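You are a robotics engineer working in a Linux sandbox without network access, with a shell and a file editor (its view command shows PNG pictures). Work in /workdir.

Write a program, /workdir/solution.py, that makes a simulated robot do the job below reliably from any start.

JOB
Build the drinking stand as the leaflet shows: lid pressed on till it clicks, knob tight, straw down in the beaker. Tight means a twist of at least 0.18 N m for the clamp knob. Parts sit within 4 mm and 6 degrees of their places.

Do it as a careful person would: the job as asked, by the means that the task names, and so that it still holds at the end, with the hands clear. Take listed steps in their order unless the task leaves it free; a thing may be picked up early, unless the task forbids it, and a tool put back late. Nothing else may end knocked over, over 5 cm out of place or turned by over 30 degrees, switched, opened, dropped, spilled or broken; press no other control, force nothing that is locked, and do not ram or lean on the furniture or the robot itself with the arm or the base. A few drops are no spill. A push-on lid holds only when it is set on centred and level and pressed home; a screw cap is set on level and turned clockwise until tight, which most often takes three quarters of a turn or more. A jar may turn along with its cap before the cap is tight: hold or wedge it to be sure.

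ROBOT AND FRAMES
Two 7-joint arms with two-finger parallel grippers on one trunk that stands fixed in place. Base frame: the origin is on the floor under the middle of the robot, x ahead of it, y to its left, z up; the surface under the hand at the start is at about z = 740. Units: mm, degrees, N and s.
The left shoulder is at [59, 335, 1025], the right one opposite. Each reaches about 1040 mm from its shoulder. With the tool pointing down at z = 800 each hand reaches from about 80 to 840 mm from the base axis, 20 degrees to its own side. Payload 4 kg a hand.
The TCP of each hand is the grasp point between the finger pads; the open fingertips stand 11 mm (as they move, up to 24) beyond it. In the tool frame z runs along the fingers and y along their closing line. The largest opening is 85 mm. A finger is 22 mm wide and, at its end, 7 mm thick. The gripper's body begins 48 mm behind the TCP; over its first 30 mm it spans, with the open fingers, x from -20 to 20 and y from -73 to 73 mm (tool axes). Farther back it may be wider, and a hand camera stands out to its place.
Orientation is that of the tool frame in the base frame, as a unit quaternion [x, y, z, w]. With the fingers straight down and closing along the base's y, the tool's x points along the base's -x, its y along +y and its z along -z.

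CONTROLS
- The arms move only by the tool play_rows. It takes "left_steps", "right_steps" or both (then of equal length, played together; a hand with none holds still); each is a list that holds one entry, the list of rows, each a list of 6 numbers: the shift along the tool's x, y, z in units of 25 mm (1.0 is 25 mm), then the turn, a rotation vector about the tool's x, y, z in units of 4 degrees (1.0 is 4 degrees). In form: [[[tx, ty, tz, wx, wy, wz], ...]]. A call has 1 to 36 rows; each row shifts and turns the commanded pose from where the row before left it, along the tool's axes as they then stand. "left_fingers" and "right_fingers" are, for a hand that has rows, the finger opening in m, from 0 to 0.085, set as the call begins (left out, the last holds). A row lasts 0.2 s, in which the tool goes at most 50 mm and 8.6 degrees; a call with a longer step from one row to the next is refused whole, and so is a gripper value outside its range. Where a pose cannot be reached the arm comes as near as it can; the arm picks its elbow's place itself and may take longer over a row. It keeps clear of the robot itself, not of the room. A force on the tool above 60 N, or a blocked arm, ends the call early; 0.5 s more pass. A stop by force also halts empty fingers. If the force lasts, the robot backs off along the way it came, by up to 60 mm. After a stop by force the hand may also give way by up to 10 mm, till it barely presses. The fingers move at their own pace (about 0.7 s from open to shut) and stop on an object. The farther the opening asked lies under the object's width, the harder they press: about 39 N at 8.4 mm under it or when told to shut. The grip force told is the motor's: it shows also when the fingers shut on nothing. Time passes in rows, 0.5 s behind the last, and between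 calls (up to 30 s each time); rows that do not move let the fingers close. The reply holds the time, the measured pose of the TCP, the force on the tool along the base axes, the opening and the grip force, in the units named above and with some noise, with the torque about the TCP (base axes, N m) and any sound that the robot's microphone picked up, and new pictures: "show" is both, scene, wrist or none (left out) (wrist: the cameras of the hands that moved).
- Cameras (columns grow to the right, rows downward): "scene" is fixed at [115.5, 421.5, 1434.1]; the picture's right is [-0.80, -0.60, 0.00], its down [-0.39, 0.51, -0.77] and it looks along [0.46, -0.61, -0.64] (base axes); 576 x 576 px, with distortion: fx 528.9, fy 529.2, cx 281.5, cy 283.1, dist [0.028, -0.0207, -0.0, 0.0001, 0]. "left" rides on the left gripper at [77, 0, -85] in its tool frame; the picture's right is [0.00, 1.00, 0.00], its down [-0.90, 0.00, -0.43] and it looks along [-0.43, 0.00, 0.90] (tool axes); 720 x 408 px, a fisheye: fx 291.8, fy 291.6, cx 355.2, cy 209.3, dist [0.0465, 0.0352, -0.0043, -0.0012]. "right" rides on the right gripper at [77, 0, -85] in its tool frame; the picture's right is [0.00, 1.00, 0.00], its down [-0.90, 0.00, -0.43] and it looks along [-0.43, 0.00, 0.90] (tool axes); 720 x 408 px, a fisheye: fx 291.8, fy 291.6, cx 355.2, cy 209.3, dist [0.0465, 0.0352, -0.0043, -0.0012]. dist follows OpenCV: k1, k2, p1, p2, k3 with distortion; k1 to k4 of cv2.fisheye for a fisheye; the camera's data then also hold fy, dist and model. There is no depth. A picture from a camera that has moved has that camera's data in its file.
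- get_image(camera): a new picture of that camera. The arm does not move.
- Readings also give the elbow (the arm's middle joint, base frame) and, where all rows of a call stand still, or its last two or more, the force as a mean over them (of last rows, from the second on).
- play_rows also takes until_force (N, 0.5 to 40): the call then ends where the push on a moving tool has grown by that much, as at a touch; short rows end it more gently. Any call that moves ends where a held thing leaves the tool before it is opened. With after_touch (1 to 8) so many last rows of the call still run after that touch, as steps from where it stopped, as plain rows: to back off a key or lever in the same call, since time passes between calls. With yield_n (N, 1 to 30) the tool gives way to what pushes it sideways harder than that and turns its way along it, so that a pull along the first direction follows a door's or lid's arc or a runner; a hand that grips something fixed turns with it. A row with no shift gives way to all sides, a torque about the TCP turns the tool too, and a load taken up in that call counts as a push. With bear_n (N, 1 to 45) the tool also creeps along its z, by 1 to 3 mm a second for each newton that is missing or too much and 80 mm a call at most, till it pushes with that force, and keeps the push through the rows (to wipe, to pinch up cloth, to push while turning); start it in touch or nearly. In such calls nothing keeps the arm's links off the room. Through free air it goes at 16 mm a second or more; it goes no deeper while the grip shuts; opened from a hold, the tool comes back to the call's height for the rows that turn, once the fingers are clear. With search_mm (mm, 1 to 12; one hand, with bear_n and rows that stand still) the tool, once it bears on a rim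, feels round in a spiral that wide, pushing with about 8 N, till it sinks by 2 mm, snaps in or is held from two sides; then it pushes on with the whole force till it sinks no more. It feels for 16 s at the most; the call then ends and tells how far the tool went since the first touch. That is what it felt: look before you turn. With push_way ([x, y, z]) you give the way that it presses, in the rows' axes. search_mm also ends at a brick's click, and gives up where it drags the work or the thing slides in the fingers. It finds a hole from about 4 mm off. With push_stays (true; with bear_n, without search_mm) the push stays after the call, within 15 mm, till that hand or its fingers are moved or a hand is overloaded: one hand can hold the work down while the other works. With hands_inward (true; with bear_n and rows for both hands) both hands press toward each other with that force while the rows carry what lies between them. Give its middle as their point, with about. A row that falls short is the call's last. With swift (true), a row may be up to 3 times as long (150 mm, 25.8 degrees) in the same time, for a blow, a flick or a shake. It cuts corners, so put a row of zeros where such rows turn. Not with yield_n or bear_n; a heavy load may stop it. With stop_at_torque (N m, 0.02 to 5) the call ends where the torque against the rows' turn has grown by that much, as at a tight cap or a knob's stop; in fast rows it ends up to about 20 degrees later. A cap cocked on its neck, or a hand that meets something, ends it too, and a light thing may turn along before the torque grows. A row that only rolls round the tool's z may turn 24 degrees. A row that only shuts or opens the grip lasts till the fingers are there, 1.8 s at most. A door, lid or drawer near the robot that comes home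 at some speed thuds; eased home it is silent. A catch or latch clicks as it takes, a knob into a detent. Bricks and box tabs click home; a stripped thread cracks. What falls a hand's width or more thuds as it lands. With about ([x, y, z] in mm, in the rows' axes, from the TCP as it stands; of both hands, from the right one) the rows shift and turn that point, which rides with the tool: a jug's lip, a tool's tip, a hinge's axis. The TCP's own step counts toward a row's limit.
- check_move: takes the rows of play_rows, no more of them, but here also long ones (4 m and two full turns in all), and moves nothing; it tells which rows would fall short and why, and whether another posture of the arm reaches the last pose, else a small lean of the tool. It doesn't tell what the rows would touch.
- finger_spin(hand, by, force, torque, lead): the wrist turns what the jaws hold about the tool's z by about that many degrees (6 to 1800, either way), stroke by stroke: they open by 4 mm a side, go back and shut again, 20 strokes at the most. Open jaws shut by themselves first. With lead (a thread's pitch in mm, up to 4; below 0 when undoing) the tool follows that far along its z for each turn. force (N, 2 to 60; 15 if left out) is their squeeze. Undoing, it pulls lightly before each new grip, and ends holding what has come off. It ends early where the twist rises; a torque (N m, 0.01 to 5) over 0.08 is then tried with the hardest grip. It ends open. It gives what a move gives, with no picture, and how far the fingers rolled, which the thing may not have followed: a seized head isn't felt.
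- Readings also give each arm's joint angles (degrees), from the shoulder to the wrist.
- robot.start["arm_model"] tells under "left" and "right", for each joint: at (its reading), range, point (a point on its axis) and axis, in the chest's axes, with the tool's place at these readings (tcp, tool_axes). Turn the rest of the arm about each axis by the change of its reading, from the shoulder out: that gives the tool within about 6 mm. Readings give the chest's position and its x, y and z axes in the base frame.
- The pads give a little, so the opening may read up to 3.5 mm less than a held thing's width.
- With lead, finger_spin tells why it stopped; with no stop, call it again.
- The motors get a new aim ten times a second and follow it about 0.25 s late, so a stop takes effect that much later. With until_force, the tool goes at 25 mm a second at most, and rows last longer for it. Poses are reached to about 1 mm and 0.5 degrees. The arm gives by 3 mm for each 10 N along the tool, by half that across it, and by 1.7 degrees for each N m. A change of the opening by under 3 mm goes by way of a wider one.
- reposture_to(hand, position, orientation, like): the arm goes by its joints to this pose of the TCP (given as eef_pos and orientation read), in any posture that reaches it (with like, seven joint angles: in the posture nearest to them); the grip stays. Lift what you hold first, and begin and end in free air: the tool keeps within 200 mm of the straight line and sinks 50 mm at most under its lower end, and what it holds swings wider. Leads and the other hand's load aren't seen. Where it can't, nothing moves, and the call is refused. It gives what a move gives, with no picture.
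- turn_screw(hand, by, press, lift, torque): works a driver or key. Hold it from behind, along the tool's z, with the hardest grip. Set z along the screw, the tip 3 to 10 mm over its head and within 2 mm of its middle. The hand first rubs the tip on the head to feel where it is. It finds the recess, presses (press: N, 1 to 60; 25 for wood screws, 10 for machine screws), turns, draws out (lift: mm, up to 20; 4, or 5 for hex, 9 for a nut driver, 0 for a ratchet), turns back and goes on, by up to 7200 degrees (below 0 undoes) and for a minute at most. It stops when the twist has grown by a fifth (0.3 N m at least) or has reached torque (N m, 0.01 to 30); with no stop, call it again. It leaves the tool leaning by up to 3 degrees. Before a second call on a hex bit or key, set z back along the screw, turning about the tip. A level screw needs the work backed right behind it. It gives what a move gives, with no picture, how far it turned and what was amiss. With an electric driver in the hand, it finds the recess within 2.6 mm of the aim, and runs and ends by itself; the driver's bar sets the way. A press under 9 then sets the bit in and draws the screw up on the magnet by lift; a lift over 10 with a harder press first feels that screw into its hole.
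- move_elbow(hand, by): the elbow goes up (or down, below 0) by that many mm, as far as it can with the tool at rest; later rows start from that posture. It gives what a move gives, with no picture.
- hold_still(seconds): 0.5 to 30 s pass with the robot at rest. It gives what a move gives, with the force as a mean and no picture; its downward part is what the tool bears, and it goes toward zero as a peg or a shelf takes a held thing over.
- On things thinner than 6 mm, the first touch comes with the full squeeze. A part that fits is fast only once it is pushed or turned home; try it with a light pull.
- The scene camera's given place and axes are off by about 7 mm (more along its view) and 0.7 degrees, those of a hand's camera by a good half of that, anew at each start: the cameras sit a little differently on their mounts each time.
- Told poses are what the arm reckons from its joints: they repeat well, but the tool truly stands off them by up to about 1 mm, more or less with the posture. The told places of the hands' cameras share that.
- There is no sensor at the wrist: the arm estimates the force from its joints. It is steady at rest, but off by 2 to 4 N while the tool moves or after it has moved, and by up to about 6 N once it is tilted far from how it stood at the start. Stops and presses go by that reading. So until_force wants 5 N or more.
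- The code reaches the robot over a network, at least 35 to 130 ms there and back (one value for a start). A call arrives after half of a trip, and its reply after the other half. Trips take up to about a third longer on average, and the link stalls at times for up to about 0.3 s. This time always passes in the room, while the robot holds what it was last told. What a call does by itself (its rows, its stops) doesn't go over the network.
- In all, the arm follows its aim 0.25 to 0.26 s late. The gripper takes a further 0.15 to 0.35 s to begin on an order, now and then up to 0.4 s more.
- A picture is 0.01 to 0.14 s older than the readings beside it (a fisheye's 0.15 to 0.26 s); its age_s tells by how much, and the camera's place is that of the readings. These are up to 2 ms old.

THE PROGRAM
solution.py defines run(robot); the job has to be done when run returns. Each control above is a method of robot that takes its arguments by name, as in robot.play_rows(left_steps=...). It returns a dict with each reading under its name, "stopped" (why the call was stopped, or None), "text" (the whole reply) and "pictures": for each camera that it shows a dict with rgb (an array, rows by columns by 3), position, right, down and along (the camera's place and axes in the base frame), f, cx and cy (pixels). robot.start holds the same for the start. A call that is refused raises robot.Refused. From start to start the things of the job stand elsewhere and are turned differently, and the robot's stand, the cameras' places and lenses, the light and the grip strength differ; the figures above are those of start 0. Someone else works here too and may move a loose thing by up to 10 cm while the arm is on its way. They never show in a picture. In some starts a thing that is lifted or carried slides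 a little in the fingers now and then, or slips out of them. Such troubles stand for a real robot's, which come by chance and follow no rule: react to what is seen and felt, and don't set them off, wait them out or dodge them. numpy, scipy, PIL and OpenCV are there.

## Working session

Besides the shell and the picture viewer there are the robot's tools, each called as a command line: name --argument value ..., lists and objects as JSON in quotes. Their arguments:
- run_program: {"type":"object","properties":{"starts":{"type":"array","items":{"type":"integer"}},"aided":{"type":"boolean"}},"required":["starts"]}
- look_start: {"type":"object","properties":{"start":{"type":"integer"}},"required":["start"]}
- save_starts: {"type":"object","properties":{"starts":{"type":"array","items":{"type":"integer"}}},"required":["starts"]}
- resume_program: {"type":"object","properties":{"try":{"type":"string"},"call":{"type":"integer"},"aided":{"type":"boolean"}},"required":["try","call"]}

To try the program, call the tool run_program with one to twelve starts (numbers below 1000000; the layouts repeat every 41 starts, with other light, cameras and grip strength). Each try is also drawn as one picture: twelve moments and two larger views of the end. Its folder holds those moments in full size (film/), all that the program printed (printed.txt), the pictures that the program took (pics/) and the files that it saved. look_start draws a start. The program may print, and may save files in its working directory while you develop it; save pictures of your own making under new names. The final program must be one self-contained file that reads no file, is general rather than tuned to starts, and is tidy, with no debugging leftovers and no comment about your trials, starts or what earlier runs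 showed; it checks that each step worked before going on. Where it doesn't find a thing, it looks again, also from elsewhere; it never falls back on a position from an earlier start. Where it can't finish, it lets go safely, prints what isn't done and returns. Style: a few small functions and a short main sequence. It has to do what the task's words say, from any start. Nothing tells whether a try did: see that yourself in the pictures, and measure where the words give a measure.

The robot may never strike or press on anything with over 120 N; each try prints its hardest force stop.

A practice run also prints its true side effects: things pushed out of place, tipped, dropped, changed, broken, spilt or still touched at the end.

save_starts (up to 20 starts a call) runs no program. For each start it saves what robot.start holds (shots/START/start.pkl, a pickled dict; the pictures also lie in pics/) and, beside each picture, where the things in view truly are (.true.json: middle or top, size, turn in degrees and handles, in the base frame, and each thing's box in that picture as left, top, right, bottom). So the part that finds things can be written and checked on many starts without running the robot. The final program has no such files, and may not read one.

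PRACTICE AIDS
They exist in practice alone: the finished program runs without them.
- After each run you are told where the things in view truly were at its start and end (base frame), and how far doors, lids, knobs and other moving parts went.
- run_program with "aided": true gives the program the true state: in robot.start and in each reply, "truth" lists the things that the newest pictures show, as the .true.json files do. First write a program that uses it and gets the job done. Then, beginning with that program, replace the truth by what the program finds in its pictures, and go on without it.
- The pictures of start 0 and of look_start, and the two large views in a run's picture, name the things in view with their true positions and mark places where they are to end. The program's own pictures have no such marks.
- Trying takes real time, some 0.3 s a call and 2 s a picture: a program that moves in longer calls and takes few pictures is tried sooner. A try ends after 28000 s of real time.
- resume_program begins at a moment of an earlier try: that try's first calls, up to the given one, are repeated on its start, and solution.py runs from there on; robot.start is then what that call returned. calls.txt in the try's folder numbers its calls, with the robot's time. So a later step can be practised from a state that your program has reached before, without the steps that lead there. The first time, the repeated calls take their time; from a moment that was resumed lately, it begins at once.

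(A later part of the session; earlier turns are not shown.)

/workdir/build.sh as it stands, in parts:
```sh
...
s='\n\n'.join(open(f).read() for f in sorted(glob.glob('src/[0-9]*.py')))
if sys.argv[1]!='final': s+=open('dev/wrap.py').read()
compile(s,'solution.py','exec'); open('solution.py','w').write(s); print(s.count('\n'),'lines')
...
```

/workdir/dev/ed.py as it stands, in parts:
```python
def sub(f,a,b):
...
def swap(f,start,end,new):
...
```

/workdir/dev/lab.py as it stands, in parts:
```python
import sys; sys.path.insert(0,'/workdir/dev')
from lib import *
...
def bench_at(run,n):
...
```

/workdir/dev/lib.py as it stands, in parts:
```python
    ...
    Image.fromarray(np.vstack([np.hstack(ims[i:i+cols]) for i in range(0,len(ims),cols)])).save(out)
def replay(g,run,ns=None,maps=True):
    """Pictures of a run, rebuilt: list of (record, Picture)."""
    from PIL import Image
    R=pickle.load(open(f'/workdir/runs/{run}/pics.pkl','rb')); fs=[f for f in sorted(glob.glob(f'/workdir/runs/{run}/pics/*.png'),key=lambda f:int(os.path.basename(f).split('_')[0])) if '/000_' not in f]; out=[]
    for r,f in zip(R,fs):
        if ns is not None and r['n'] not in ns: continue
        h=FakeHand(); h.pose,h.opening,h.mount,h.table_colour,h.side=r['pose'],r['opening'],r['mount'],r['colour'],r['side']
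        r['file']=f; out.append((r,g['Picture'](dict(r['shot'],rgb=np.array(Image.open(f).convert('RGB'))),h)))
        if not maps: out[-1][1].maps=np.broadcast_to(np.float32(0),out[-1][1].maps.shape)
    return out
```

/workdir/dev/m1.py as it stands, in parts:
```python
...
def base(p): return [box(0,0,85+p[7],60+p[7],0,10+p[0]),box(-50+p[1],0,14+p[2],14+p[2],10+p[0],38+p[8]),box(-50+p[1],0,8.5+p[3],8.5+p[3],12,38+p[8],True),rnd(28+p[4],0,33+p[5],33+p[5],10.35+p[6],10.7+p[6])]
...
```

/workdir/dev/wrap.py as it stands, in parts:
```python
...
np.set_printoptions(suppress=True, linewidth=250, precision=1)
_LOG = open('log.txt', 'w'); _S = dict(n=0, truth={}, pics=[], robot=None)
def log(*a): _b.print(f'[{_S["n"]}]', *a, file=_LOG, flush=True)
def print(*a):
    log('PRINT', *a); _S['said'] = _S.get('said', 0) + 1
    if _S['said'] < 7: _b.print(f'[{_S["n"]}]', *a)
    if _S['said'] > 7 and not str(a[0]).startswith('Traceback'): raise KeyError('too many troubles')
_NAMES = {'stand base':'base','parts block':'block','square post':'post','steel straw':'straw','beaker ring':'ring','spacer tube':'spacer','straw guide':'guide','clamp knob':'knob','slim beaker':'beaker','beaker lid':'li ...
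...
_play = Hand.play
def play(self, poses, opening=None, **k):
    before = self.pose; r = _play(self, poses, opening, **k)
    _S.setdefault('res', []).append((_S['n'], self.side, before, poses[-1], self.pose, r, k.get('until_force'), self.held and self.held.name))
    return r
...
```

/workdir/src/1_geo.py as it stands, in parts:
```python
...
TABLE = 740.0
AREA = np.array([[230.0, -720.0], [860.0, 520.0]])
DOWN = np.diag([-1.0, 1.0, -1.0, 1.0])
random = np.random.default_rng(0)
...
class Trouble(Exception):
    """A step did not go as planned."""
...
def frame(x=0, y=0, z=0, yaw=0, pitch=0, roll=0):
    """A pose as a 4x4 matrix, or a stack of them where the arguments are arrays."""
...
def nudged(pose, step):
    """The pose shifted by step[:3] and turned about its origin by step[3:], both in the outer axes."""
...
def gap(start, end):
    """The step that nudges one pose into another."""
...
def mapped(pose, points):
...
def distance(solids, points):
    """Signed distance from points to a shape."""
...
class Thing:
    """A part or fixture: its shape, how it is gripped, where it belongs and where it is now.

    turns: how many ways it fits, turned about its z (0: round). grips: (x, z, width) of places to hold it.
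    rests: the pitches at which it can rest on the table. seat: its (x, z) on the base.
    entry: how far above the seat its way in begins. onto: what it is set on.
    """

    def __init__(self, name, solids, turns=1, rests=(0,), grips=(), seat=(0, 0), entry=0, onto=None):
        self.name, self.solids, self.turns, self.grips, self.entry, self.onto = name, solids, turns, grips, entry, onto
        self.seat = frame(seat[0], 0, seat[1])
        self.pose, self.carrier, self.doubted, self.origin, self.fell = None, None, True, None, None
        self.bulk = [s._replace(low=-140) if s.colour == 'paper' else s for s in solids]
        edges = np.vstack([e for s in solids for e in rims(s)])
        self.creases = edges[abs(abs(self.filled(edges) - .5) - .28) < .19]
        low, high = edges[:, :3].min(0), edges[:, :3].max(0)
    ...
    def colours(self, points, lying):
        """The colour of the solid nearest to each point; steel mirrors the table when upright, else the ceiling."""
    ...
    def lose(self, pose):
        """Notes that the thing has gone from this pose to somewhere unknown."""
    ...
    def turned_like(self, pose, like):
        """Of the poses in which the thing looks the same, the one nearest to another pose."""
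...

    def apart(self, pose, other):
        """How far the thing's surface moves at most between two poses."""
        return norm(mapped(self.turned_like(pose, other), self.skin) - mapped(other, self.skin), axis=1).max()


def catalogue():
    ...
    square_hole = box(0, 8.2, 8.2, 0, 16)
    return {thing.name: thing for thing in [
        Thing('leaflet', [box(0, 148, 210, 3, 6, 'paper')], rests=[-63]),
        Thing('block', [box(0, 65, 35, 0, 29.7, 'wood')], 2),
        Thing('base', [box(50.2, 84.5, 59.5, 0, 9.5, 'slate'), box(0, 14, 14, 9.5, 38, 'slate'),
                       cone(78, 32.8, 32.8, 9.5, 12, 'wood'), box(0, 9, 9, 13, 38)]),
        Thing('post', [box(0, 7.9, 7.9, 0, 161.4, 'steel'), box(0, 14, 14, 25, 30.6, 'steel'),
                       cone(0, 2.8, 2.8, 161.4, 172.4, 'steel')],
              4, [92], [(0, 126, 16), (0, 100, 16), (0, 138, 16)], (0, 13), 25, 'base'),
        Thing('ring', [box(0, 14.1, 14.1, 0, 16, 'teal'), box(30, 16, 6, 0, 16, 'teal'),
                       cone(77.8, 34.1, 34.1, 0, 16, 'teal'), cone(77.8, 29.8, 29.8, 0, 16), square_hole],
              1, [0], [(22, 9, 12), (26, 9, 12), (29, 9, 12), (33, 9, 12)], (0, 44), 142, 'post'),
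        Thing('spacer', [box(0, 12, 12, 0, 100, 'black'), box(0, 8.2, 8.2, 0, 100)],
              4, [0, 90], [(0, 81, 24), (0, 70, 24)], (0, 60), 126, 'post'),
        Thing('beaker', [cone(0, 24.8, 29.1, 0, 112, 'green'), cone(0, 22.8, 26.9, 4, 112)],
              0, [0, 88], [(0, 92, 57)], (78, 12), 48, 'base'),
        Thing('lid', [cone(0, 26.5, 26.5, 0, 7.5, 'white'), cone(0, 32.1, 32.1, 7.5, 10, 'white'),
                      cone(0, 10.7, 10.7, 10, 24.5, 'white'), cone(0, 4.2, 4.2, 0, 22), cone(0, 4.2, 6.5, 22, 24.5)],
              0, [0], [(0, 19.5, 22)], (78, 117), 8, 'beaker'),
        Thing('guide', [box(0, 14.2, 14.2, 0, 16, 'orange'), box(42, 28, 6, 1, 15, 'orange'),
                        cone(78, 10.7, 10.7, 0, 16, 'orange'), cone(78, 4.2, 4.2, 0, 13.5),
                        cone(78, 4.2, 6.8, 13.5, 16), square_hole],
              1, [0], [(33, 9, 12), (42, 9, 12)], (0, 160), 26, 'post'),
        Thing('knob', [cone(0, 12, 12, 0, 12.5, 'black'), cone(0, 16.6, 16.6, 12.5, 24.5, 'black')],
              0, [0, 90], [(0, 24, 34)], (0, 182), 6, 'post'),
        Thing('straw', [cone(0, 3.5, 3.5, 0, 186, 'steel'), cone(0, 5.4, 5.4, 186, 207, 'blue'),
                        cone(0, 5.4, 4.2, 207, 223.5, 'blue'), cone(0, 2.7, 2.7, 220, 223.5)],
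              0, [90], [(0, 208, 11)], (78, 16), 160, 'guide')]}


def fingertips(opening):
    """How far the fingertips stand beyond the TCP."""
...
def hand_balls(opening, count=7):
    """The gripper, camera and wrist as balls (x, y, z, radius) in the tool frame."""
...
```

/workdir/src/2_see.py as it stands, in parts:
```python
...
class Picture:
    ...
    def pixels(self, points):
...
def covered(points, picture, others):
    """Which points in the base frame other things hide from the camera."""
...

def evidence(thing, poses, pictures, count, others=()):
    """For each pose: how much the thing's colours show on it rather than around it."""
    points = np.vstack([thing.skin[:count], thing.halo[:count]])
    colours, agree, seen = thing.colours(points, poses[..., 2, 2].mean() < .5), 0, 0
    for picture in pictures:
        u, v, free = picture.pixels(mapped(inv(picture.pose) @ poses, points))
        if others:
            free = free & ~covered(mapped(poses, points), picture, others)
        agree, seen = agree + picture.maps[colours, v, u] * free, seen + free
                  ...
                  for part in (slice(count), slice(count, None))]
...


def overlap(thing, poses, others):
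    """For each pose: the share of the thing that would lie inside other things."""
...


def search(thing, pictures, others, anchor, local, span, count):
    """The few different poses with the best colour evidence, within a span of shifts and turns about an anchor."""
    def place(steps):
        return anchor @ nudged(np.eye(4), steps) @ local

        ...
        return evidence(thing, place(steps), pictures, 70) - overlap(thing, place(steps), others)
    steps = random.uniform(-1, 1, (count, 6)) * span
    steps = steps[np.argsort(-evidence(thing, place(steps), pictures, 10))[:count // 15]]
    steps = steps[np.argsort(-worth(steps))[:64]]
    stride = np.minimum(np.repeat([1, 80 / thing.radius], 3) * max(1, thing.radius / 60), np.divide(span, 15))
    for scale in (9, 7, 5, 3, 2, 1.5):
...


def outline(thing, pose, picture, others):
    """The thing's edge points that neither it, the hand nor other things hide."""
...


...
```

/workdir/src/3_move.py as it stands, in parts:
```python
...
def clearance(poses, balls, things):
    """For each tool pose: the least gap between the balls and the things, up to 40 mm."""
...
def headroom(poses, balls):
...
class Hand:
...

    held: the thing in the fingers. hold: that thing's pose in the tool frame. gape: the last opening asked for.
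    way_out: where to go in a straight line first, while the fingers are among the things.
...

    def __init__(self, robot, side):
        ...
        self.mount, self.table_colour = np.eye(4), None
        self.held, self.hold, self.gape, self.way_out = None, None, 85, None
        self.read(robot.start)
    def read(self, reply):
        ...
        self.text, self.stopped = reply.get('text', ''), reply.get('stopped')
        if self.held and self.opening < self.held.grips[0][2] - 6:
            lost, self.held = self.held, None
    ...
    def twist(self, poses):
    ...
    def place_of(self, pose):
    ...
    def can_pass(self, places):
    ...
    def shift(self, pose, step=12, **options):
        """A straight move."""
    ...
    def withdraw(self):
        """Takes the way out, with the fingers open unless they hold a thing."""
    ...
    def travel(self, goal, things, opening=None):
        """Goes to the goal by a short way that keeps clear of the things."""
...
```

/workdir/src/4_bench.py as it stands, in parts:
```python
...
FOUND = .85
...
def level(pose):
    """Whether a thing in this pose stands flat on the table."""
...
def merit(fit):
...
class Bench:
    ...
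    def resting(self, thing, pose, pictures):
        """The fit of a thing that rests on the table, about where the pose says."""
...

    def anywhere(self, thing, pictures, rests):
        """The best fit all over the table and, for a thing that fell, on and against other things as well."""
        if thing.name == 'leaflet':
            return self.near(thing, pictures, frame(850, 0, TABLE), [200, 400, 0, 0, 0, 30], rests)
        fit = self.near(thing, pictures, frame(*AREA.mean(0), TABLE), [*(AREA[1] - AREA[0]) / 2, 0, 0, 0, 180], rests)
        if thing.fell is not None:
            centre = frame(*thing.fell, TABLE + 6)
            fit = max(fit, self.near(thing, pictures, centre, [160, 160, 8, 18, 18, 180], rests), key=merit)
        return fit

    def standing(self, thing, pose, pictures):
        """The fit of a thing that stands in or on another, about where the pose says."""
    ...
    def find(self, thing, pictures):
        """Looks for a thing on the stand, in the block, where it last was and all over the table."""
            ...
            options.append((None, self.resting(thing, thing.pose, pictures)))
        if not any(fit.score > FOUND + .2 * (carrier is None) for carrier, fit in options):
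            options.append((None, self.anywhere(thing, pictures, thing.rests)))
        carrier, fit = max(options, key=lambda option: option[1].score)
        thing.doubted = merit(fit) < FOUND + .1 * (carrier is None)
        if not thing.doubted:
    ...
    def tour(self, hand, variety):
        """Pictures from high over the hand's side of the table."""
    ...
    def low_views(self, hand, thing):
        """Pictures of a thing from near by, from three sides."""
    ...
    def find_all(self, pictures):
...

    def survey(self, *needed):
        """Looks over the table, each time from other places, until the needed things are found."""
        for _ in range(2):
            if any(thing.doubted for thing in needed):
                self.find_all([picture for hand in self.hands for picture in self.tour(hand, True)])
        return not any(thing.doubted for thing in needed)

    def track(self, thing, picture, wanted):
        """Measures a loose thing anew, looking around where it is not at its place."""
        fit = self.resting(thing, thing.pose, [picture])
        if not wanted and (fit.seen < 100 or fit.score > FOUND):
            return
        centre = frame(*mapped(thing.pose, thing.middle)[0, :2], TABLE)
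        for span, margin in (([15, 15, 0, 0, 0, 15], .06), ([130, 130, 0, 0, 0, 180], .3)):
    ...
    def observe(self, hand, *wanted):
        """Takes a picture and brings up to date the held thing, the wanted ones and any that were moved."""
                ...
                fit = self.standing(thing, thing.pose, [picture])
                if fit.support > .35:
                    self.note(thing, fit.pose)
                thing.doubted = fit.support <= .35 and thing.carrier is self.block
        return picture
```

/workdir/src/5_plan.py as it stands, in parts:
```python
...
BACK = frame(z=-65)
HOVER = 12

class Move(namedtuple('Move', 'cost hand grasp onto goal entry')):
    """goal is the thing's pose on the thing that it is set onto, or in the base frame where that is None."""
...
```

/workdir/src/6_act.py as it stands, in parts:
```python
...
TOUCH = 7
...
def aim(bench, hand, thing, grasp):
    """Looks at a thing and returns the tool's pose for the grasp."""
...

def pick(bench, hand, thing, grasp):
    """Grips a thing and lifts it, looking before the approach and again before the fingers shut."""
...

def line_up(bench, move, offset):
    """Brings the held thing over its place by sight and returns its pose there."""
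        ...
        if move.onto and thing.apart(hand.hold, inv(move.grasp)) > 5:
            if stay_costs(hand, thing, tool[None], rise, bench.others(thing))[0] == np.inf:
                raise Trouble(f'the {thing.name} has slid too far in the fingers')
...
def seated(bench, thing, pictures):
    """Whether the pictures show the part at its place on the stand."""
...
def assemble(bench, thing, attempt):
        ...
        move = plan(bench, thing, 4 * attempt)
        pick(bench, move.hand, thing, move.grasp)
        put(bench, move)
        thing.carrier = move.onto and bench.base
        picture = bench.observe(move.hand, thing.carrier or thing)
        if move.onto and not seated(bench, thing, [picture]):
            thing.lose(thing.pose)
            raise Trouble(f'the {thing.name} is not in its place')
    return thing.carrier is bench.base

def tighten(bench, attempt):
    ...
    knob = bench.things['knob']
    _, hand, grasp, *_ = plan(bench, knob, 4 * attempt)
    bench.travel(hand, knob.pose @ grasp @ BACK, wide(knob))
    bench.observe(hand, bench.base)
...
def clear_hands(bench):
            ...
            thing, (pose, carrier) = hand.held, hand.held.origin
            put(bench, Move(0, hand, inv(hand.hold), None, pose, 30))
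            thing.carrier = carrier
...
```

```bash
cd /workdir; dev/L 020_start8 110 290 'at (left|right)|check' 190
```

```text
[110] play_rows right [560.5 -29. 810.9] op 12.0 F [-0.3, -0.5, 0.0] TOUCH []
[110] lower ring -0.2
[114] see base 1.15/0.67 1.11/0.63 0.66/0.29 0.49/0.10 n226 ERR [-0. -2. -0.] yaw -0.0 
[114] seated ring True 1.42/0.73 n301 ERR [-0.1 -1.9 2. ] yaw -0.3 tilt3 rel [ 0.2 0.1 -0. 0. 0. -0.3]
[117] reposture_to right [ 350.1 -470.2 1099.3] op 33.9 F [1.2, -0.1, 1.0] []
[118] PLAN spacer left cost 7 onto post take [571.1 98.5 830.3 118.3 0. -0. ] put [560.4 8.3 890.3 89.9 0. -0. ]
[122] see spacer 1.54/0.84 n176 ERR [-0.2 -0.5 -0. ] yaw -0.3 
[126] see spacer 1.39/0.71 n163 ERR [-0.3 -0.3 0. ] yaw -0.7 
[129] PRINT Trouble: the spacer slipped out.
[131] play_rows left [571.9 100.7 882.4] op 0.0 F [0.4, -0.9, 0.6] stopped in row 1 (left hand): the held thing left the tool; the commanded pose is now the []
[133] reposture_to left [ 350. 469.7 1100.2] op 0.0 F [-0.1, -0.6, -0.4] []
[146] reposture_to left [ 350.2 469.7 1100.4] op 84.9 F [-0.4, -2.1, -0.4] []
[158] find leaflet None [790.2 47.3 866.8] [-0.9 0.2 0.5] 1.09/0.51 n624
[158] find block None [ 697.6 -294.3 740. ] [0. 0. 1.] 1.41/0.85 n752
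[158] find base None [561.1 8.4 740. ] [0. 0. 1.] 1.14/0.67 n1779
[158] find spacer None [571.5 98.7 740. ] [-0. 0. 1.] 0.26/0.22 1.31/0.68 1.26/0.63 1.31/0.65 0.92/0.44 n650
[158] find beaker None [607.5 224.8 740. ] [-0. -0. 1.] 1.17/0.58 n1052
[158] find lid None [449.8 308.9 740. ] [ 0. -0. 1.] 1.38/0.72 n666
[158] find guide None [ 600. -317.8 740. ] [0. 0. 1.] 1.41/0.76 n1072
[158] find knob None [ 387.1 -296. 740. ] [ 0. -0. 1.] 1.52/0.79 n315
[158] find straw block [ 683.7 -326.4 744. ] [-0. -0. 1.] 1.37/0.79 0.09/0.07 n325
[159] PLAN spacer left cost 7 onto post take [571.4 98.7 830.3 117.7 0. -0. ] put [561.4 8.6 890.3 90. 0. 0. ]
[160] reposture_to right [ 350.1 -470.4 1100. ] op 85.2 F [1.1, 0.3, 0.2] []
[164] see spacer 1.48/0.82 n176 ERR [-0.4 -0.4 -0. ] yaw 0.6 
[168] see spacer 1.33/0.71 n163 ERR [-0.5 0.2 0. ] yaw -0.1 
[175] see spacer held 1.32/0.73 1.37/0.78 1.29/0.70 1.08/0.50 1.04/0.50 n121 ERR [-0. -0.3 0.4] yaw 0.5 slid 0.6
[175] see post 0.58/0.61 n98 ERR [-0.2 -0.7 0.2] yaw -0.4 
[175] see base 1.17/0.80 1.05/0.68 0.54/0.17 n207 ERR [ 0.2 -1.5 -0. ] yaw 0.1 
[178] see spacer held 1.32/0.73 1.38/0.79 1.29/0.71 1.12/0.56 1.09/0.52 n121 ERR [-0.6 -0.4 -0.4] yaw -0.0 slid 0.4
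[178] see post 0.58/0.63 n79 ERR [-0.6 -0.6 0.2] yaw -0.4 
[178] see base 1.17/0.80 1.07/0.69 0.54/0.21 n221 ERR [-0. -1.5 -0. ] yaw 0.1 
[180] play_rows left [560.2 9.2 890.1] op 24.3 F [-1.3, -0.6, 0.0] TOUCH []
[180] lower spacer 0.1
[184] see base 1.25/0.84 n253 ERR [-0.4 -1.1 -0. ] yaw 0.0 
[184] seated spacer True 1.40/0.78 n127 ERR [-0.1 -0.8 -0. ] yaw 1.0 rel [-0.1 0.3 0. 0. 0. -0. ]
[187] reposture_to left [ 349.9 470.1 1099.5] op 46.5 F [-1.8, 0.5, -1.0] []
[188] PLAN beaker right cost 9 onto base take [ 606.1 222.1 835.7 -116.8 40. 0. ] put [ 558.1 -71.6 847.7 -120. 40. 0. ]
[192] see beaker 1.34/0.77 n233 ERR [ 1.1 -2. -0. ] 
[196] see beaker 1.31/0.82 n139 ERR [ 0.9 -2.3 -0. ] 
[203] see beaker held 0.97/0.50 1.34/0.86 1.34/0.87 0.86/0.39 0.93/0.45 n85 ERR [ 2. -1.2 -0.7] tilt1 slid 3.2
[203] see base 1.14/0.78 0.64/0.14 n44 ERR [ 0.3 -2. -0. ] yaw -0.1 
[206] see beaker held 1.33/0.86 1.34/0.87 1.35/0.87 0.91/0.45 0.91/0.44 n87 ERR [ 1.6 -1.5 -0.1] tilt1 slid 0.3
[206] see base 1.13/0.79 0.53/0.09 n48 ERR [ 0.5 -2.2 -0. ] yaw -0.1 
[208] play_rows right [557.9 -71.3 848.5] op 57.3 F [-0.2, -1.5, 0.8] TOUCH []
[208] lower beaker 0.3
[212] see base 1.38/0.87 n160 ERR [ 0.2 -2.2 -0. ] yaw -0.1 
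[212] seated beaker True 1.57/0.87 n230 ERR [ 1. -2. -0.] rel [ 1. -0.2 -0. 0. 0. 0. ]
[215] reposture_to right [ 350.1 -470.1 1100. ] op 79.5 F [0.7, -0.7, -0.8] []
[216] PLAN lid left cost 23 onto beaker take [449.8 308.9 778. 137.7 -0. 0. ] put [560. -71. 895. 119.9 0. 0. ]
[220] see lid 1.34/0.69 n192 ERR [-0.5 -0.1 0.3] 
[224] see lid 1.05/0.44 1.04/0.43 n172 ERR [-0.9 0.4 0.3] 
[231] see lid held 0.98/0.45 1.12/0.57 1.01/0.49 0.91/0.43 0.91/0.42 n149 ERR [-0. -1. 2.1] slid 2.5
[231] see beaker 1.14/0.66 n133 ERR [ 0.1 -0.9 -0. ] 
[231] see base 1.43/0.86 n210 ERR [ 0.3 -1.4 -0. ] yaw -0.1 
[234] see lid held 1.12/0.59 1.12/0.59 1.01/0.49 0.93/0.44 0.93/0.44 n149 ERR [-0.3 -1.6 2.2] tilt1 slid 0.4
[234] see beaker 1.05/0.60 n123 ERR [ 0. -1. -0.] 
[234] see base 1.46/0.87 n214 ERR [ 0.1 -1.4 -0. ] yaw -0.0 
[236] play_rows left [559. -68.6 896.4] op 21.6 F [-0.6, 0.4, 1.7] TOUCH []
[236] lower lid 3.7
[241] play_rows left [559.3 -69.2 895. ] op 21.6 F [-1.3, 0.3, 13.4] ['heard: snap']
[245] see base 1.40/0.85 n249 ERR [ 0.1 -1.7 -0. ] yaw -0.0 
[245] seated lid False 0.93/0.27 n192 ERR [ 0.1 -2.3 -0.8] rel [ 0.8 -1.1 -0. 0. 0. -0. ]
[245] PRINT Trouble: the lid is not in its place.
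[248] reposture_to left [ 349.4 470.2 1099.7] op 44.4 F [-0.3, -0.9, -0.7] []
[261] reposture_to left [ 350.1 469.6 1100.2] op 85.2 F [-1.7, 0.0, -1.0] []
[273] find leaflet None [791.7 47.7 866. ] [-0.9 0.2 0.5] 1.09/0.49 n535
[273] find block None [ 697.6 -294.3 740. ] [0. 0. 1.] 1.43/0.86 n822
[273] find base None [561.2 8. 740. ] [0. 0. 1.] 1.20/0.71 n1369
[273] find lid base [560.5 -69.5 857. ] [ 0. -0. 1.] 1.25/0.59 n318
[273] find guide None [ 600. -317.7 740. ] [0. 0. 1.] 0.22/0.22 1.45/0.79 n339
[273] find knob None [ 387. -295.7 740. ] [ 0. -0. 1.] 1.54/0.80 n226
[273] find straw block [ 683.6 -326.4 744. ] [-0. -0. 1.] 1.32/0.73 0.12/0.08 n504
[274] reposture_to right [ 349.8 -470.3 1099.9] op 85.2 F [0.1, 0.2, -0.6] []
[275] PLAN guide right cost 16 onto post take [ 575.2 -339.5 767.7 -138.7 -0. 0. ] put [560.4 -24.3 927.7 -90.5 -0. -0. ]
[279] see guide 1.53/0.77 n255 ERR [ 0.7 -2.5 -0. ] yaw 0.2 
[283] see guide 1.49/0.75 n246 ERR [ 0.6 -2.2 -0. ] yaw 0.2 
[290] see guide held 1.39/0.72 1.44/0.76 1.21/0.56 0.79/0.31 0.77/0.29 n184 ERR [ 1.4 -0.6 0.3] yaw 0.1 slid 1.1
[290] see post 0.75/0.61 n45 ERR [ 1.2 -0.8 0.2] yaw 0.2 
[290] see base 1.24/0.81 n201 ERR [ 1.2 -1.1 -0. ] yaw -0.2 
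```

```bash
cd /workdir; cp -r src dev/src_020; cat > /tmp/e.py <<'EOF'
import sys; sys.path.insert(0,'/workdir/dev')
from ed import *
G,S,M,B,P,A='src/1_geo.py','src/2_see.py','src/3_move.py','src/4_bench.py','src/5_plan.py','src/6_act.py'
# ---- catalogue
sub(G,"""    turns: how many ways it fits, turned about its z (0: round). grips: (x, z, width) of places to hold it.
    rests: the pitches at which it can rest on the table. seat: its (x, z) on the base.
    entry: how far above the seat its way in begins. onto: what it is set on.
""","""    turns: how many ways it fits, turned about its z (0: round).
    rests: the pitches at which it can be on the table; the second is the halfway step from upside down.
    grips: (x, z, width, cost) of places to hold it. seat: its (x, z) on the base.
    entry: how far above the seat its way in begins. onto: what it is set on.
""")
sub(G,"[(0, 126, 16), (0, 100, 16), (0, 138, 16)]","[(0, 126, 16, 0), (0, 138, 16, 2), (0, 100, 16, 1)]")
sub(G,"[(22, 9, 12), (26, 9, 12), (29, 9, 12), (33, 9, 12)]","[(22, 9, 12, 0), (26, 9, 12, 1), (29, 9, 12, 2), (33, 9, 12, 3)]")
sub(G,"[(0, 81, 24), (0, 70, 24)]","[(0, 81, 24, 0), (0, 70, 24, 1)]")
sub(G,"[0, 88], [(0, 92, 57)]","[0, 88, 180], [(0, 92, 57, 0), (0, 25, 51, 25)]")
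sub(G,"0, [0], [(0, 19.5, 22)]","0, [0, 65, 146, 180], [(0, 19.5, 22, 0), (0, 8.7, 64, 30)]")
sub(G,"[(33, 9, 12), (42, 9, 12)]","[(33, 9, 12, 0), (42, 9, 12, 1)]")
sub(G,"0, [0, 90], [(0, 24, 34)]","0, [0, 90, 180], [(0, 24, 34, 0), (0, 18.5, 34, 3)]")
sub(G,"[(0, 208, 11)]","[(0, 208, 11, 0)]")
# ---- seeing
swap(S,"def evidence(","def overlap(",'''def showing(colours, points, pictures, others=()):
    """For each point: in how many pictures it has its colour, and in how many it is in view."""
    agree, seen = 0, 0
    for picture in pictures:
        u, v, free = picture.pixels(mapped(inv(picture.pose), points))
        if others:
            free = free & ~covered(points, picture, others)
        agree, seen = agree + picture.maps[colours, v, u] * free, seen + free
    return agree, seen


def evidence(thing, poses, pictures, count, others=()):
    """For each pose: how much the thing's colours show on it rather than around it."""
    points = np.vstack([thing.skin[:count], thing.halo[:count]])
    agree, seen = showing(thing.colours(points, poses[..., 2, 2].mean() < .5), mapped(poses, points), pictures, others)
    on, around = [(agree / (seen + .5))[..., part].mean(-1) / ((seen / (seen + .5))[..., part].mean(-1) + .06)
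                  for part in (slice(count), slice(count, None))]
    return on - .7 * around


''')
sub(S,'''def search(thing, pictures, others, anchor, local, span, count):
    """The few different poses with the best colour evidence, within a span of shifts and turns about an anchor."""
''','''def search(thing, pictures, others, anchor, local, span, count, shifts=None):
    """The few different poses with the best colour evidence, within a span of shifts and turns about an anchor."""
''')
sub(S,"""    steps = random.uniform(-1, 1, (count, 6)) * span
""","""    steps = random.uniform(-1, 1, (count, 6)) * span
    if shifts is not None:
        steps[:, :3] = random.choice(shifts, count)
""")
sub(S,"def outline(",'''def search_space(thing, pictures, others, centre):
    """Poses of a thing that may lie in any way near a centre, with one of its grips on a spot of its colour."""
    span, grip = [200, 200, 110, 180, 180, 180], np.array([[thing.grips[-1][0], 0, thing.grips[-1][1]]])
    anchor = frame(*centre, TABLE + span[2])
    shifts = random.uniform(-1, 1, (400000, 3)) * span[:3]
    agree, seen = showing(thing.colours(grip, True), mapped(anchor, shifts), pictures)
    shifts = shifts[np.argsort(-agree / (seen + 1))[:8000]]
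    for other in others:
        shifts = shifts[distance(other.bulk, mapped(inv(other.pose) @ anchor, shifts)) > 5]
    return [pose for most in (30, 200, 1500)
            for pose in search(thing, pictures, others, anchor, frame(*-grip[0]), span, 24000, shifts[:most])]


def outline(''')
# ---- hand
sub(M,"held: the thing in the fingers. hold: that thing's pose in the tool frame. gape: the last opening asked for.",
      "held: the thing in the fingers, with its width there and its pose (hold) in the tool frame.\n    gape: the last opening asked for.")
sub(M,"self.held, self.hold, self.gape, self.way_out = None, None, 85, None","self.held, self.width, self.hold, self.gape, self.way_out = None, None, None, 85, None")
sub(M,"self.opening < self.held.grips[0][2] - 6","self.opening < self.width - 6")
# ---- bench
swap(B,"    def anywhere(","    def standing(",'''    def anywhere(self, thing, pictures, rests):
        """The best fit all over the table and, for a thing that fell, on and against other things as well."""
        if thing.name == 'leaflet':
            return self.near(thing, pictures, frame(850, 0, TABLE), [200, 400, 0, 0, 0, 30], rests)
        fits = [self.near(thing, pictures, frame(*AREA.mean(0), TABLE), [*(AREA[1] - AREA[0]) / 2, 0, 0, 0, 180], rests)]
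        if thing.fell is not None:
            fits.append(self.near(thing, pictures, frame(*thing.fell, TABLE + 6), [160, 160, 8, 18, 18, 180], rests))
            fits += [self.resting(thing, pose, pictures) for pose in search_space(thing, pictures, self.others(thing), thing.fell)]
        return max(fits, key=merit)

''')
sub(B,"""        if not any(fit.score > FOUND + .2 * (carrier is None) for carrier, fit in options):
            options.append((None, self.anywhere(thing, pictures, thing.rests)))
        carrier, fit = max(options, key=lambda option: option[1].score)
""","""        if thing.fell is not None or not any(fit.score > FOUND + .2 * (carrier is None) for carrier, fit in options):
            options.append((None, self.anywhere(thing, pictures, thing.rests)))
        carrier, fit = max(options, key=lambda option: merit(option[1]) + .2 * (option[0] is not None))
""")
swap(B,"    def survey(","    def track(",'''    def survey(self, *needed):
        """Looks over the table, each time from other places, until the needed things are found; at a fallen one from near by too."""
        for _ in range(2):
            if any(thing.doubted for thing in needed):
                pictures = [picture for hand in self.hands for picture in self.tour(hand, True)]
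                self.find_all(pictures)
                for thing in self.others():
                    if thing.fell is not None:
                        thing.fell = mapped(thing.pose, thing.middle)[0, :2]
                        self.find(thing, self.low_views(self.hands[int(thing.fell[1] < 0)], thing) or pictures)
        return not any(thing.doubted for thing in needed)

''')
# ---- plan
swap(P,"class Move(",None,'''class Move(namedtuple('Move', 'cost hand grasp width onto goal entry')):
    """goal is the thing's pose on the thing that it is set onto, or in the base frame where that is None."""

    def place(self):
        return self.goal if self.onto is None else self.onto.pose @ self.goal


def wide(width):
    return min(width + 22, 85)


def grasps(thing, grip, daring):
    """A grip's width, its tool poses in the thing's frame (by kind and by turn about the thing), and the kinds' costs."""
    x, z, width, cost = grip
    sides, turns = ([0, 180], [0]) if thing.turns == 1 else ([0], np.arange(0, 360, 360 / (thing.turns or 12)))
    side, pitch, depth = np.array(list(product(sides, range(-170, 181, 10), (0, 3, 6, 10, 15)))).T
    poses = frame(x, 0, z, side, pitch) @ DOWN @ frame(z=depth - fingertips(width))
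    balls = np.vstack([hand_balls(width + 6), hand_balls(wide(width))])
    gaps = np.min([(distance(thing.solids, mapped(poses @ frame(z=-back), balls[:, :3])) - balls[:, 3]).min(-1)
                   for back in (0, 15)], 0)
    costs = cost + 1.5 * (15 - depth) + .25 * abs(pitch - 5) + random.uniform(0, daring, len(poses))
    return width, frame(yaw=turns) @ poses[gaps > 1.8, None], costs[gaps > 1.8]


def stay_costs(hand, width, tools, rise, others):
    """What it costs to reach these tool poses with open fingers, and to rise from them with the thing."""
    stations = [tools, tools @ frame(z=BACK[2, 3] / 2), tools @ BACK, frame(z=rise / 2) @ tools, frame(z=rise) @ tools]
    reach = np.min([hand.reach(station) for station in stations], 0)
    lean, slant = np.degrees(np.arccos(np.clip(-tools[..., 2, 2], -1, 1))), abs(tools[..., 2, 1])
    able = (reach > 4) & (slant < .4) & (lean < 76)
    able[able] = headroom(tools[able], hand_balls(width)) > 2.2
    gaps = np.min([clearance(station[able], hand_balls(wide(width)), others) for station in stations], 0)
    costs = np.full(able.shape, np.inf)
    costs[able] = np.where(gaps > 2, np.maximum(15 - gaps, 0) ** 2 / 6 + np.maximum(40 - reach[able], 0) / 3, np.inf)
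    return costs + abs(hand.twist(tools)) / 60 + np.maximum(lean - 50, 0) + 40 * slant


def moves(bench, thing, start, onto, goal, entry, choices):
    """The ways to bring a thing with one grasp from a pose to a goal, the best first."""
    others, result = bench.others(thing), []
    end = goal if onto is None else onto.pose @ goal
    for hand, (width, poses, costs) in product(bench.hands, choices):
        if onto is not None and thing.name == 'knob':
            costs = np.where(poses[:, 0, 2, 2] < -.999, costs, np.inf)
        put = stay_costs(hand, width, end @ poses, entry + HOVER, others)
        kinds = np.flatnonzero(np.isfinite(put.min(1) + costs))
        take = stay_costs(hand, width, start @ poses[kinds], 50, others)
        for kind, row in zip(kinds, take):
            first, last = poses[kind, row.argmin()], poses[kind, put[kind].argmin()]
            cost = costs[kind] + row.min() + put[kind].min()
            result.append(Move(cost, hand, first, width, onto, goal @ last @ inv(first), entry))
    return sorted((move for move in result if move.cost < np.inf), key=lambda move: move.cost)


def elbow_room(bench, thing, poses):
    """How far the thing would be from all others in these poses."""
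    return clearance(poses, np.c_[thing.skin, 0 * thing.skin[:, 0]], bench.others(thing))


def relays(bench, thing, seat, choices):
    """Moves to free spots on the table from where the thing gets to its seat; one that is upside down is turned halfway."""
    result, near, flipped = [], bench.base.pose[0, 3], thing.pose[2, 2] < -.5
    for _ in range(200):
        spot = frame(*random.uniform([near - 150, -350], [near + 30, 250]), TABLE, random.uniform(0, 360))
        spot = spot @ thing.rests[-(-flipped.astype(int)) % len(thing.rests)]
        if elbow_room(bench, thing, spot) > 35:
            first = moves(bench, thing, thing.pose, None, spot, 10, choices)
            second = first if flipped else first and moves(bench, thing, spot, *seat, choices)
            if second:
                result.append(first[0]._replace(cost=first[0].cost + second[0].cost))
        if len(result) == 10:
            break
    return sorted(result, key=lambda move: move.cost)


def plan(bench, thing, daring):
    """The best move that the arm can make; with daring, one that may be further down the list."""
    onto = bench.things[thing.onto]
    seat = onto, inv(onto.seat) @ thing.seat, thing.entry
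    choices = [grasps(thing, grip, daring) for grip in thing.grips]
    for direct in (True, False):
        for move in (moves(bench, thing, thing.pose, *seat, choices) if direct else relays(bench, thing, seat, choices))[:12]:
            take, put = thing.pose @ move.grasp, move.place() @ move.grasp
            way = [take @ BACK, take, frame(z=50) @ take, frame(z=move.entry + HOVER) @ put, put, put @ BACK]
            if move.cost < 70 + 2 * daring or not direct:
                if move.hand.can_pass([move.hand.place_of(pose) for pose in way]):
                    return move
    raise Trouble(f'no way to bring the {thing.name} to the stand')
''')
sub(P,"thing.rests[-(-flipped.astype(int)) % len(thing.rests)]","thing.rests[int(flipped)]")
sub(P,"flipped = [], bench.base.pose[0, 3], thing.pose[2, 2] < -.5","flipped = [], bench.base.pose[0, 3], thing.pose[2, 2] < -.5 and len(thing.rests) > 2")
# ---- act
swap(A,"def pick(","def line_up(",'''def pick(bench, move, thing):
    """Grips a thing and lifts it clear, looking before the approach and again before the fingers shut."""
    hand, grasp = move.hand, move.grasp
    bench.travel(hand, thing.pose @ grasp @ BACK, wide(move.width))
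    hand.shift(aim(bench, hand, thing, grasp) @ BACK)
    hand.way_out = hand.pose
    thing.doubted = hand.shift(thing.pose @ grasp, until_force=1.5 * TOUCH)
    if thing.doubted:
        raise Trouble(f'the hand met something at the {thing.name}')
    hand.shift(aim(bench, hand, thing, grasp))
    astray = gap(np.eye(4), inv(thing.pose @ grasp) @ hand.pose) * [1, 0, 1, 0, 1, 0]
    hand.grip(0)
    thing.doubted = not -6 < hand.opening - move.width < 3
    if thing.doubted:
        raise Trouble(f'the fingers missed the {thing.name}')
    thing.origin, thing.carrier, thing.fell = (thing.pose, thing.carrier), None, None
    hand.held, hand.width, hand.hold = thing, move.width, inv(grasp @ nudged(np.eye(4), astray))
    lifts = frame(z=np.arange(50, 231, 30))
    hand.way_out = lifts[np.argmax(elbow_room(bench, thing, lifts @ thing.pose) > 18)] @ hand.pose
    hand.withdraw()


''')
sub(A,"stay_costs(hand, thing, tool[None]","stay_costs(hand, move.width, tool[None]")
sub(A,"""    if fit.support > .35:
        thing.pose = thing.turned_like(fit.pose, place)
    return fit.support > .35
""","""    if fit.support > .35:
        thing.pose = thing.turned_like(fit.pose, place)
    return fit.support > .35 or fit.score > FOUND
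""")
sub(A,"pick(bench, move.hand, thing, move.grasp)","pick(bench, move, thing)")
sub(A,"""        picture = bench.observe(move.hand, thing.carrier or thing)
        if move.onto and not seated(bench, thing, [picture]):
""","""        picture = bench.observe(move.hand, thing.carrier or thing)
        if not move.onto and not level(thing.pose):
            thing.lose(thing.pose)
        if move.onto and not seated(bench, thing, [picture]):
""")
sub(A,"_, hand, grasp, *_ = plan(bench, knob, 4 * attempt)","_, hand, grasp, width, *_ = plan(bench, knob, 4 * attempt)")
sub(A,"wide(knob)","wide(width)")
sub(A,"Move(0, hand, inv(hand.hold), None, pose, 30)","Move(0, hand, inv(hand.hold), hand.width, None, pose, 30)")
EOF
python3 /tmp/e.py; grep -n "grips\[0\]" src/*.py
cat > /tmp/e2.py <<'EOF'
import sys; sys.path.insert(0,'/workdir/dev')
from ed import *
W='dev/wrap.py'
sub(W,"""def play(self, poses, opening=None, **k):
    before = self.pose;""","""_rng = np.random.default_rng()
def play(self, poses, opening=None, **k):
    if self.held and self.held.name in _DROPS and opening is None:
        left = _S.setdefault('fuse', {}).setdefault(self.held.name, _rng.uniform(*_FUSE))
        if left < len(poses) or k:
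            _DROPS.remove(self.held.name); del _S['fuse'][self.held.name]; i = 0 if k else int(left); name = self.held.name
            if i: _play(self, poses[:i])
            log('FORCED DROP', name, self.pose[:3, 3]); _S.setdefault('sum', []).append('!' + name)
            _play(self, poses[i:i + 2] if not k else [self.pose], self.opening + 6)
            try: _play(self, [self.pose] * 4, 0)
            finally:
                t = [t for t in self.robot.get_image(camera='scene').get('truth') or [] if _NAMES.get(t['name']) == name]
                log('LANDED', name, t and (t[0]['centre'], t[0]['tilt'])); _S['sum'].append(str(t and (round(t[0]['centre'][2]), t[0]['tilt'])))
        else: _S['fuse'][self.held.name] -= len(poses)
    before = self.pose;""")
sub(W,"if _S['said'] < 7: _b.print(f'[{_S[\"n\"]}]', *a)\n    if _S['said'] > 7 and","if 'slipped out' in str(a[0]): _S['said'] -= 1\n    elif _S['said'] < 7: _b.print(f'[{_S[\"n\"]}]', *a)\n    if _S['said'] > 6 and")
sub(W,"_LOG = open(","_DROPS, _FUSE = 'DROPLIST'.split(), (3, 24)\n_LOG = open(")
EOF
python3 /tmp/e2.py; cat build.sh; sed -i 's/def replay(g,run,ns=None,maps=True):/def replay(g,run,ns=None,maps=True):/; s/if '"'"'\/000_'"'"' not in f\]/if '"'"'\/000_'"'"' not in f and "scene" not in f]/' dev/lib.py; grep -n "000_" dev/lib.py
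```

```text
#!/bin/bash
cd /workdir; python3 - "$1" <<'P'
import glob,sys
s='\n\n'.join(open(f).read() for f in sorted(glob.glob('src/[0-9]*.py')))
if sys.argv[1]!='final': s+=open('dev/wrap.py').read()
compile(s,'solution.py','exec'); open('solution.py','w').write(s); print(s.count('\n'),'lines')
P
44:    R=pickle.load(open(f'/workdir/runs/{run}/pics.pkl','rb')); fs=[f for f in sorted(glob.glob(f'/workdir/runs/{run}/pics/*.png'),key=lambda f:int(os.path.basename(f).split('_')[0])) if '/000_' not in f and "scene" not in f]; out=[]
```

```bash
cd /workdir; cat > /tmp/e.py <<'EOF'
import sys; sys.path.insert(0,'/workdir/dev')
from ed import *
G,S,M,B,P,A='src/1_geo.py','src/2_see.py','src/3_move.py','src/4_bench.py','src/5_plan.py','src/6_act.py'
sub(G,"    def apart(",'''    def righted(self, pose):
        """The pose, turned over if it is upside down and the thing looks the same either way up."""
        flip = pose[2, 2] < 0 and self.name in ('ring', 'spacer', 'guide')
        return pose @ frame(z=2 * self.middle[2], roll=180) if flip else pose

    def apart(''')
sub(S,"return [pose for most in (30, 200, 1500)","return [thing.righted(pose) for most in (30, 200, 1500)")
sub('build.sh',"s+=open('dev/wrap.py').read()","s+=open('dev/wrap.py').read().replace('DROPLIST',sys.argv[1])")
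EOF
python3 /tmp/e.py
cat > /tmp/s.py <<'EOF'
import sys; sys.path.insert(0,"/workdir/dev")
from lab import *
np.set_printoptions(precision=1)
b,_=bench_at('019_start1',400); t=b.things['post']; P=[p for r,p in replay(g,'019_start1',range(327,360))]
for k in range(3):
    t.lose(frame(509,1,800)); t0=time.time(); b.find(t,P); print(t.doubted,t.pose is not None and (mapped(t.pose,t.middle)[0],t.pose[:3,2],b.resting(t,t.pose,P)[1:4]),time.time()-t0)
    print([ (mapped(p,t.middle)[0].round(), round(b.resting(t,p,P).score,2)) for p in search_space(t,P,b.others(t),t.fell)])
for h in b.hands: h.pose=h.park
def show(t):
    t0=time.time()
    try: m=plan(b,t,0); print(t.name,round(m.cost),m.hand.side,m.width,m.onto and m.onto.name,m.hand.place_of(t.pose@m.grasp),m.hand.place_of(m.place()@m.grasp),round(time.time()-t0,1))
    except Trouble as e: print(e, time.time()-t0)
show(t)
b,_=bench_at('020_start1',1000)
for name in 'straw knob guide lid beaker spacer'.split():
    t=b.things[name]; t.carrier=None
    for i,rest in enumerate(t.rests):
        for k in range(2):
            t.pose=frame(random.uniform(380,420),random.uniform(-150,150),740,random.uniform(0,360))@rest; print(i,end=' '); show(t)
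    t.pose=None
EOF
python3 /tmp/s.py
```

```text
False (array([624.1, -79.9, 755.6]), array([ 1. ,  0.1, -0.1]), (np.float64(1.1912848506926685), np.float64(0.8006182399605811), 983)) 5.402521133422852
[(array([623., -80., 763.]), np.float64(1.01)), (array([619., -80., 763.]), np.float64(0.96)), (array([611., -82., 767.]), np.float64(0.92)), (array([616., -81., 766.]), np.float64(0.88)), (array([618., -80., 762.]), np.float64(0.86)), (array([620., -78., 764.]), np.float64(1.25))]
False (array([624.1, -79.9, 755.6]), array([ 1. ,  0.1, -0.1]), (np.float64(1.1907925378808364), np.float64(0.8000900144682076), 983)) 5.312154769897461
[(array([623., -81., 762.]), np.float64(1.22)), (array([622., -79., 764.]), np.float64(0.88)), (array([622., -80., 767.]), np.float64(1.03)), (array([625., -80., 762.]), np.float64(0.95)), (array([620., -80., 765.]), np.float64(0.89)), (array([607., -83., 769.]), np.float64(0.83)), (array([624., -79., 765.]), np.float64(0.95))]
False (array([624.5, -76.6, 761.7]), array([ 1. ,  0.1, -0.1]), (np.float64(0.9455959925942348), np.float64(0.4722144960307833), 985)) 5.304367542266846
[(array([617., -80., 766.]), np.float64(0.96)), (array([627., -77., 761.]), np.float64(0.87)), (array([621., -80., 765.]), np.float64(0.82)), (array([616., -81., 763.]), np.float64(0.96)), (array([610., -80., 766.]), np.float64(0.93)), (array([625., -80., 764.]), np.float64(0.94)), (array([617., -82., 766.]), np.float64(0.84))]
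no way to bring the post to the stand 1.6463558673858643
0 straw 65 right 11 guide [315.6 -11.3 768.7 -21.9 -20.    0. ] [510.2 -92.2 972.5 -91.   70.    0. ] 0.4
0 straw 60 left 11 guide [319.5 -22.6 768.7  40.1 -20.    0. ] [511.  -45.7 972.5  89.   70.   -0. ] 0.4
0 knob 7 right 34 post [417.8 -85.1 772.5 -29.7   0.    0. ] [ 510.8    9.5  954.5 -120.1    0.    -0. ] 1.2
0 knob 1 right 34 post [ 383.7 -121.8  772.5 -109.1    0.     0. ] [ 510.8    9.5  954.5 -120.1    0.    -0. ] 1.2
1 knob 18 right 34 None [ 381.6 -128.1  765.3  -56.5  -50.     0. ] [390.8 153.8 774.4 -96.9  40.    0. ] 21.8
1 knob 34 left 34 None [407.9 142.8 767.  286.2 -40.    0. ] [ 374.6 -251.9  772.7   86.3   50.     0. ] 18.9
2 no way to bring the knob to the stand 18.82487201690674
2 no way to bring the knob to the stand 17.78679132461548
0 guide 18 left 12 post [404.6  85.  767.7 238.5   0.    0. ] [510.7 -23.5 927.7  89.9  -0.    0. ] 0.3
0 guide 17 right 12 post [ 404.5 -149.9  767.7 -208.2    0.     0. ] [510.7 -23.5 927.7 -90.1   0.   -0. ] 0.3
0 lid 21 left 22 beaker [383.2  57.4 781.  100.8   0.    0. ] [511.6 -67.9 897.9 119.9  -0.   -0. ] 1.1
0 lid 21 right 22 beaker [ 389.3 -121.8  781.  -106.9    0.     0. ] [ 511.6  -67.9  897.9 -120.1    0.    -0. ] 1.1
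1 lid 46 left 64 beaker [385.3 -82.7 772.6  36.9  15.   -0. ] [509.5 -69.  867.7  29.9 -50.    0. ] 0.9
1 lid 38 right 64 beaker [415.5  87.3 772.1 -70.5 -35.   -0. ] [ 510.8  -69.2  868.4 -120.1   30.    -0. ] 0.9
2 lid 110 left 64 None [384.6  59.5 761.2  64.6 -46.    0. ] [525.5 223.1 772.1 105.8  35.    0. ] 2.1
2 lid 140 left 64 None [409.1 108.6 765.6  16.7 -36.    0. ] [422.8 122.3 775.3  80.2  45.    0. ] 3.0
3 lid 170 left 64 None [418.3  77.7 759.8  82.6  60.    0. ] [411.8 129.9 774.2  56.9 -55.   -0. ] 4.3
3 lid 172 left 64 None [387.4 124.8 759.8  80.8  60.   -0. ] [377.  185.3 774.2 219.2 -55.   -0. ] 3.4
0 beaker 9 right 57 base [389.9 -72.8 841.8 -94.1   0.    0. ] [ 511.2  -68.2  853.8 -120.1   -0.     0. ] 1.0
0 beaker 9 right 57 base [ 404.9   82.5  841.8 -108.6    0.     0. ] [ 511.2  -68.2  853.8 -120.1   -0.     0. ] 1.0
1 beaker 33 right 57 base [364.2 135.4 772.6   1.1 -28.    0. ] [511.1 -72.4 846.4 -90.1  60.    0. ] 0.6
1 beaker 21 left 57 base [420.5  75.6 774.9 239.7 -48.    0. ] [505.7 -71.4 851.5 209.9  40.    0. ] 0.6
2 beaker 79 left 57 None [392.1 120.2 766.3  71.  -50.    0. ] [ 373.7 -162.6  775.7   87.5   42.     0. ] 2.7
2 beaker 80 right 57 None [ 383.8 -101.1  766.3  -73.5  -50.    -0. ] [ 493.4  208.3  775.7 -157.6   42.     0. ] 2.8
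0 spacer 7 right 24 post [394.9 141.5 830.3 -87.2   0.    0. ] [510.8   9.5 890.3 -90.1   0.   -0. ] 0.4
0 spacer 6 left 24 post [412.9 -80.4 830.3 101.8   0.    0. ] [510.8   9.5 890.3  89.9  -0.    0. ] 0.4
1 no way to bring the spacer to the stand 24.997745990753174
1 spacer 30 left 24 post [360.9 -16.  768.4  56.1 -40.    0. ] [510.8  25.8 894.7  89.9  50.    0. ] 0.3
```

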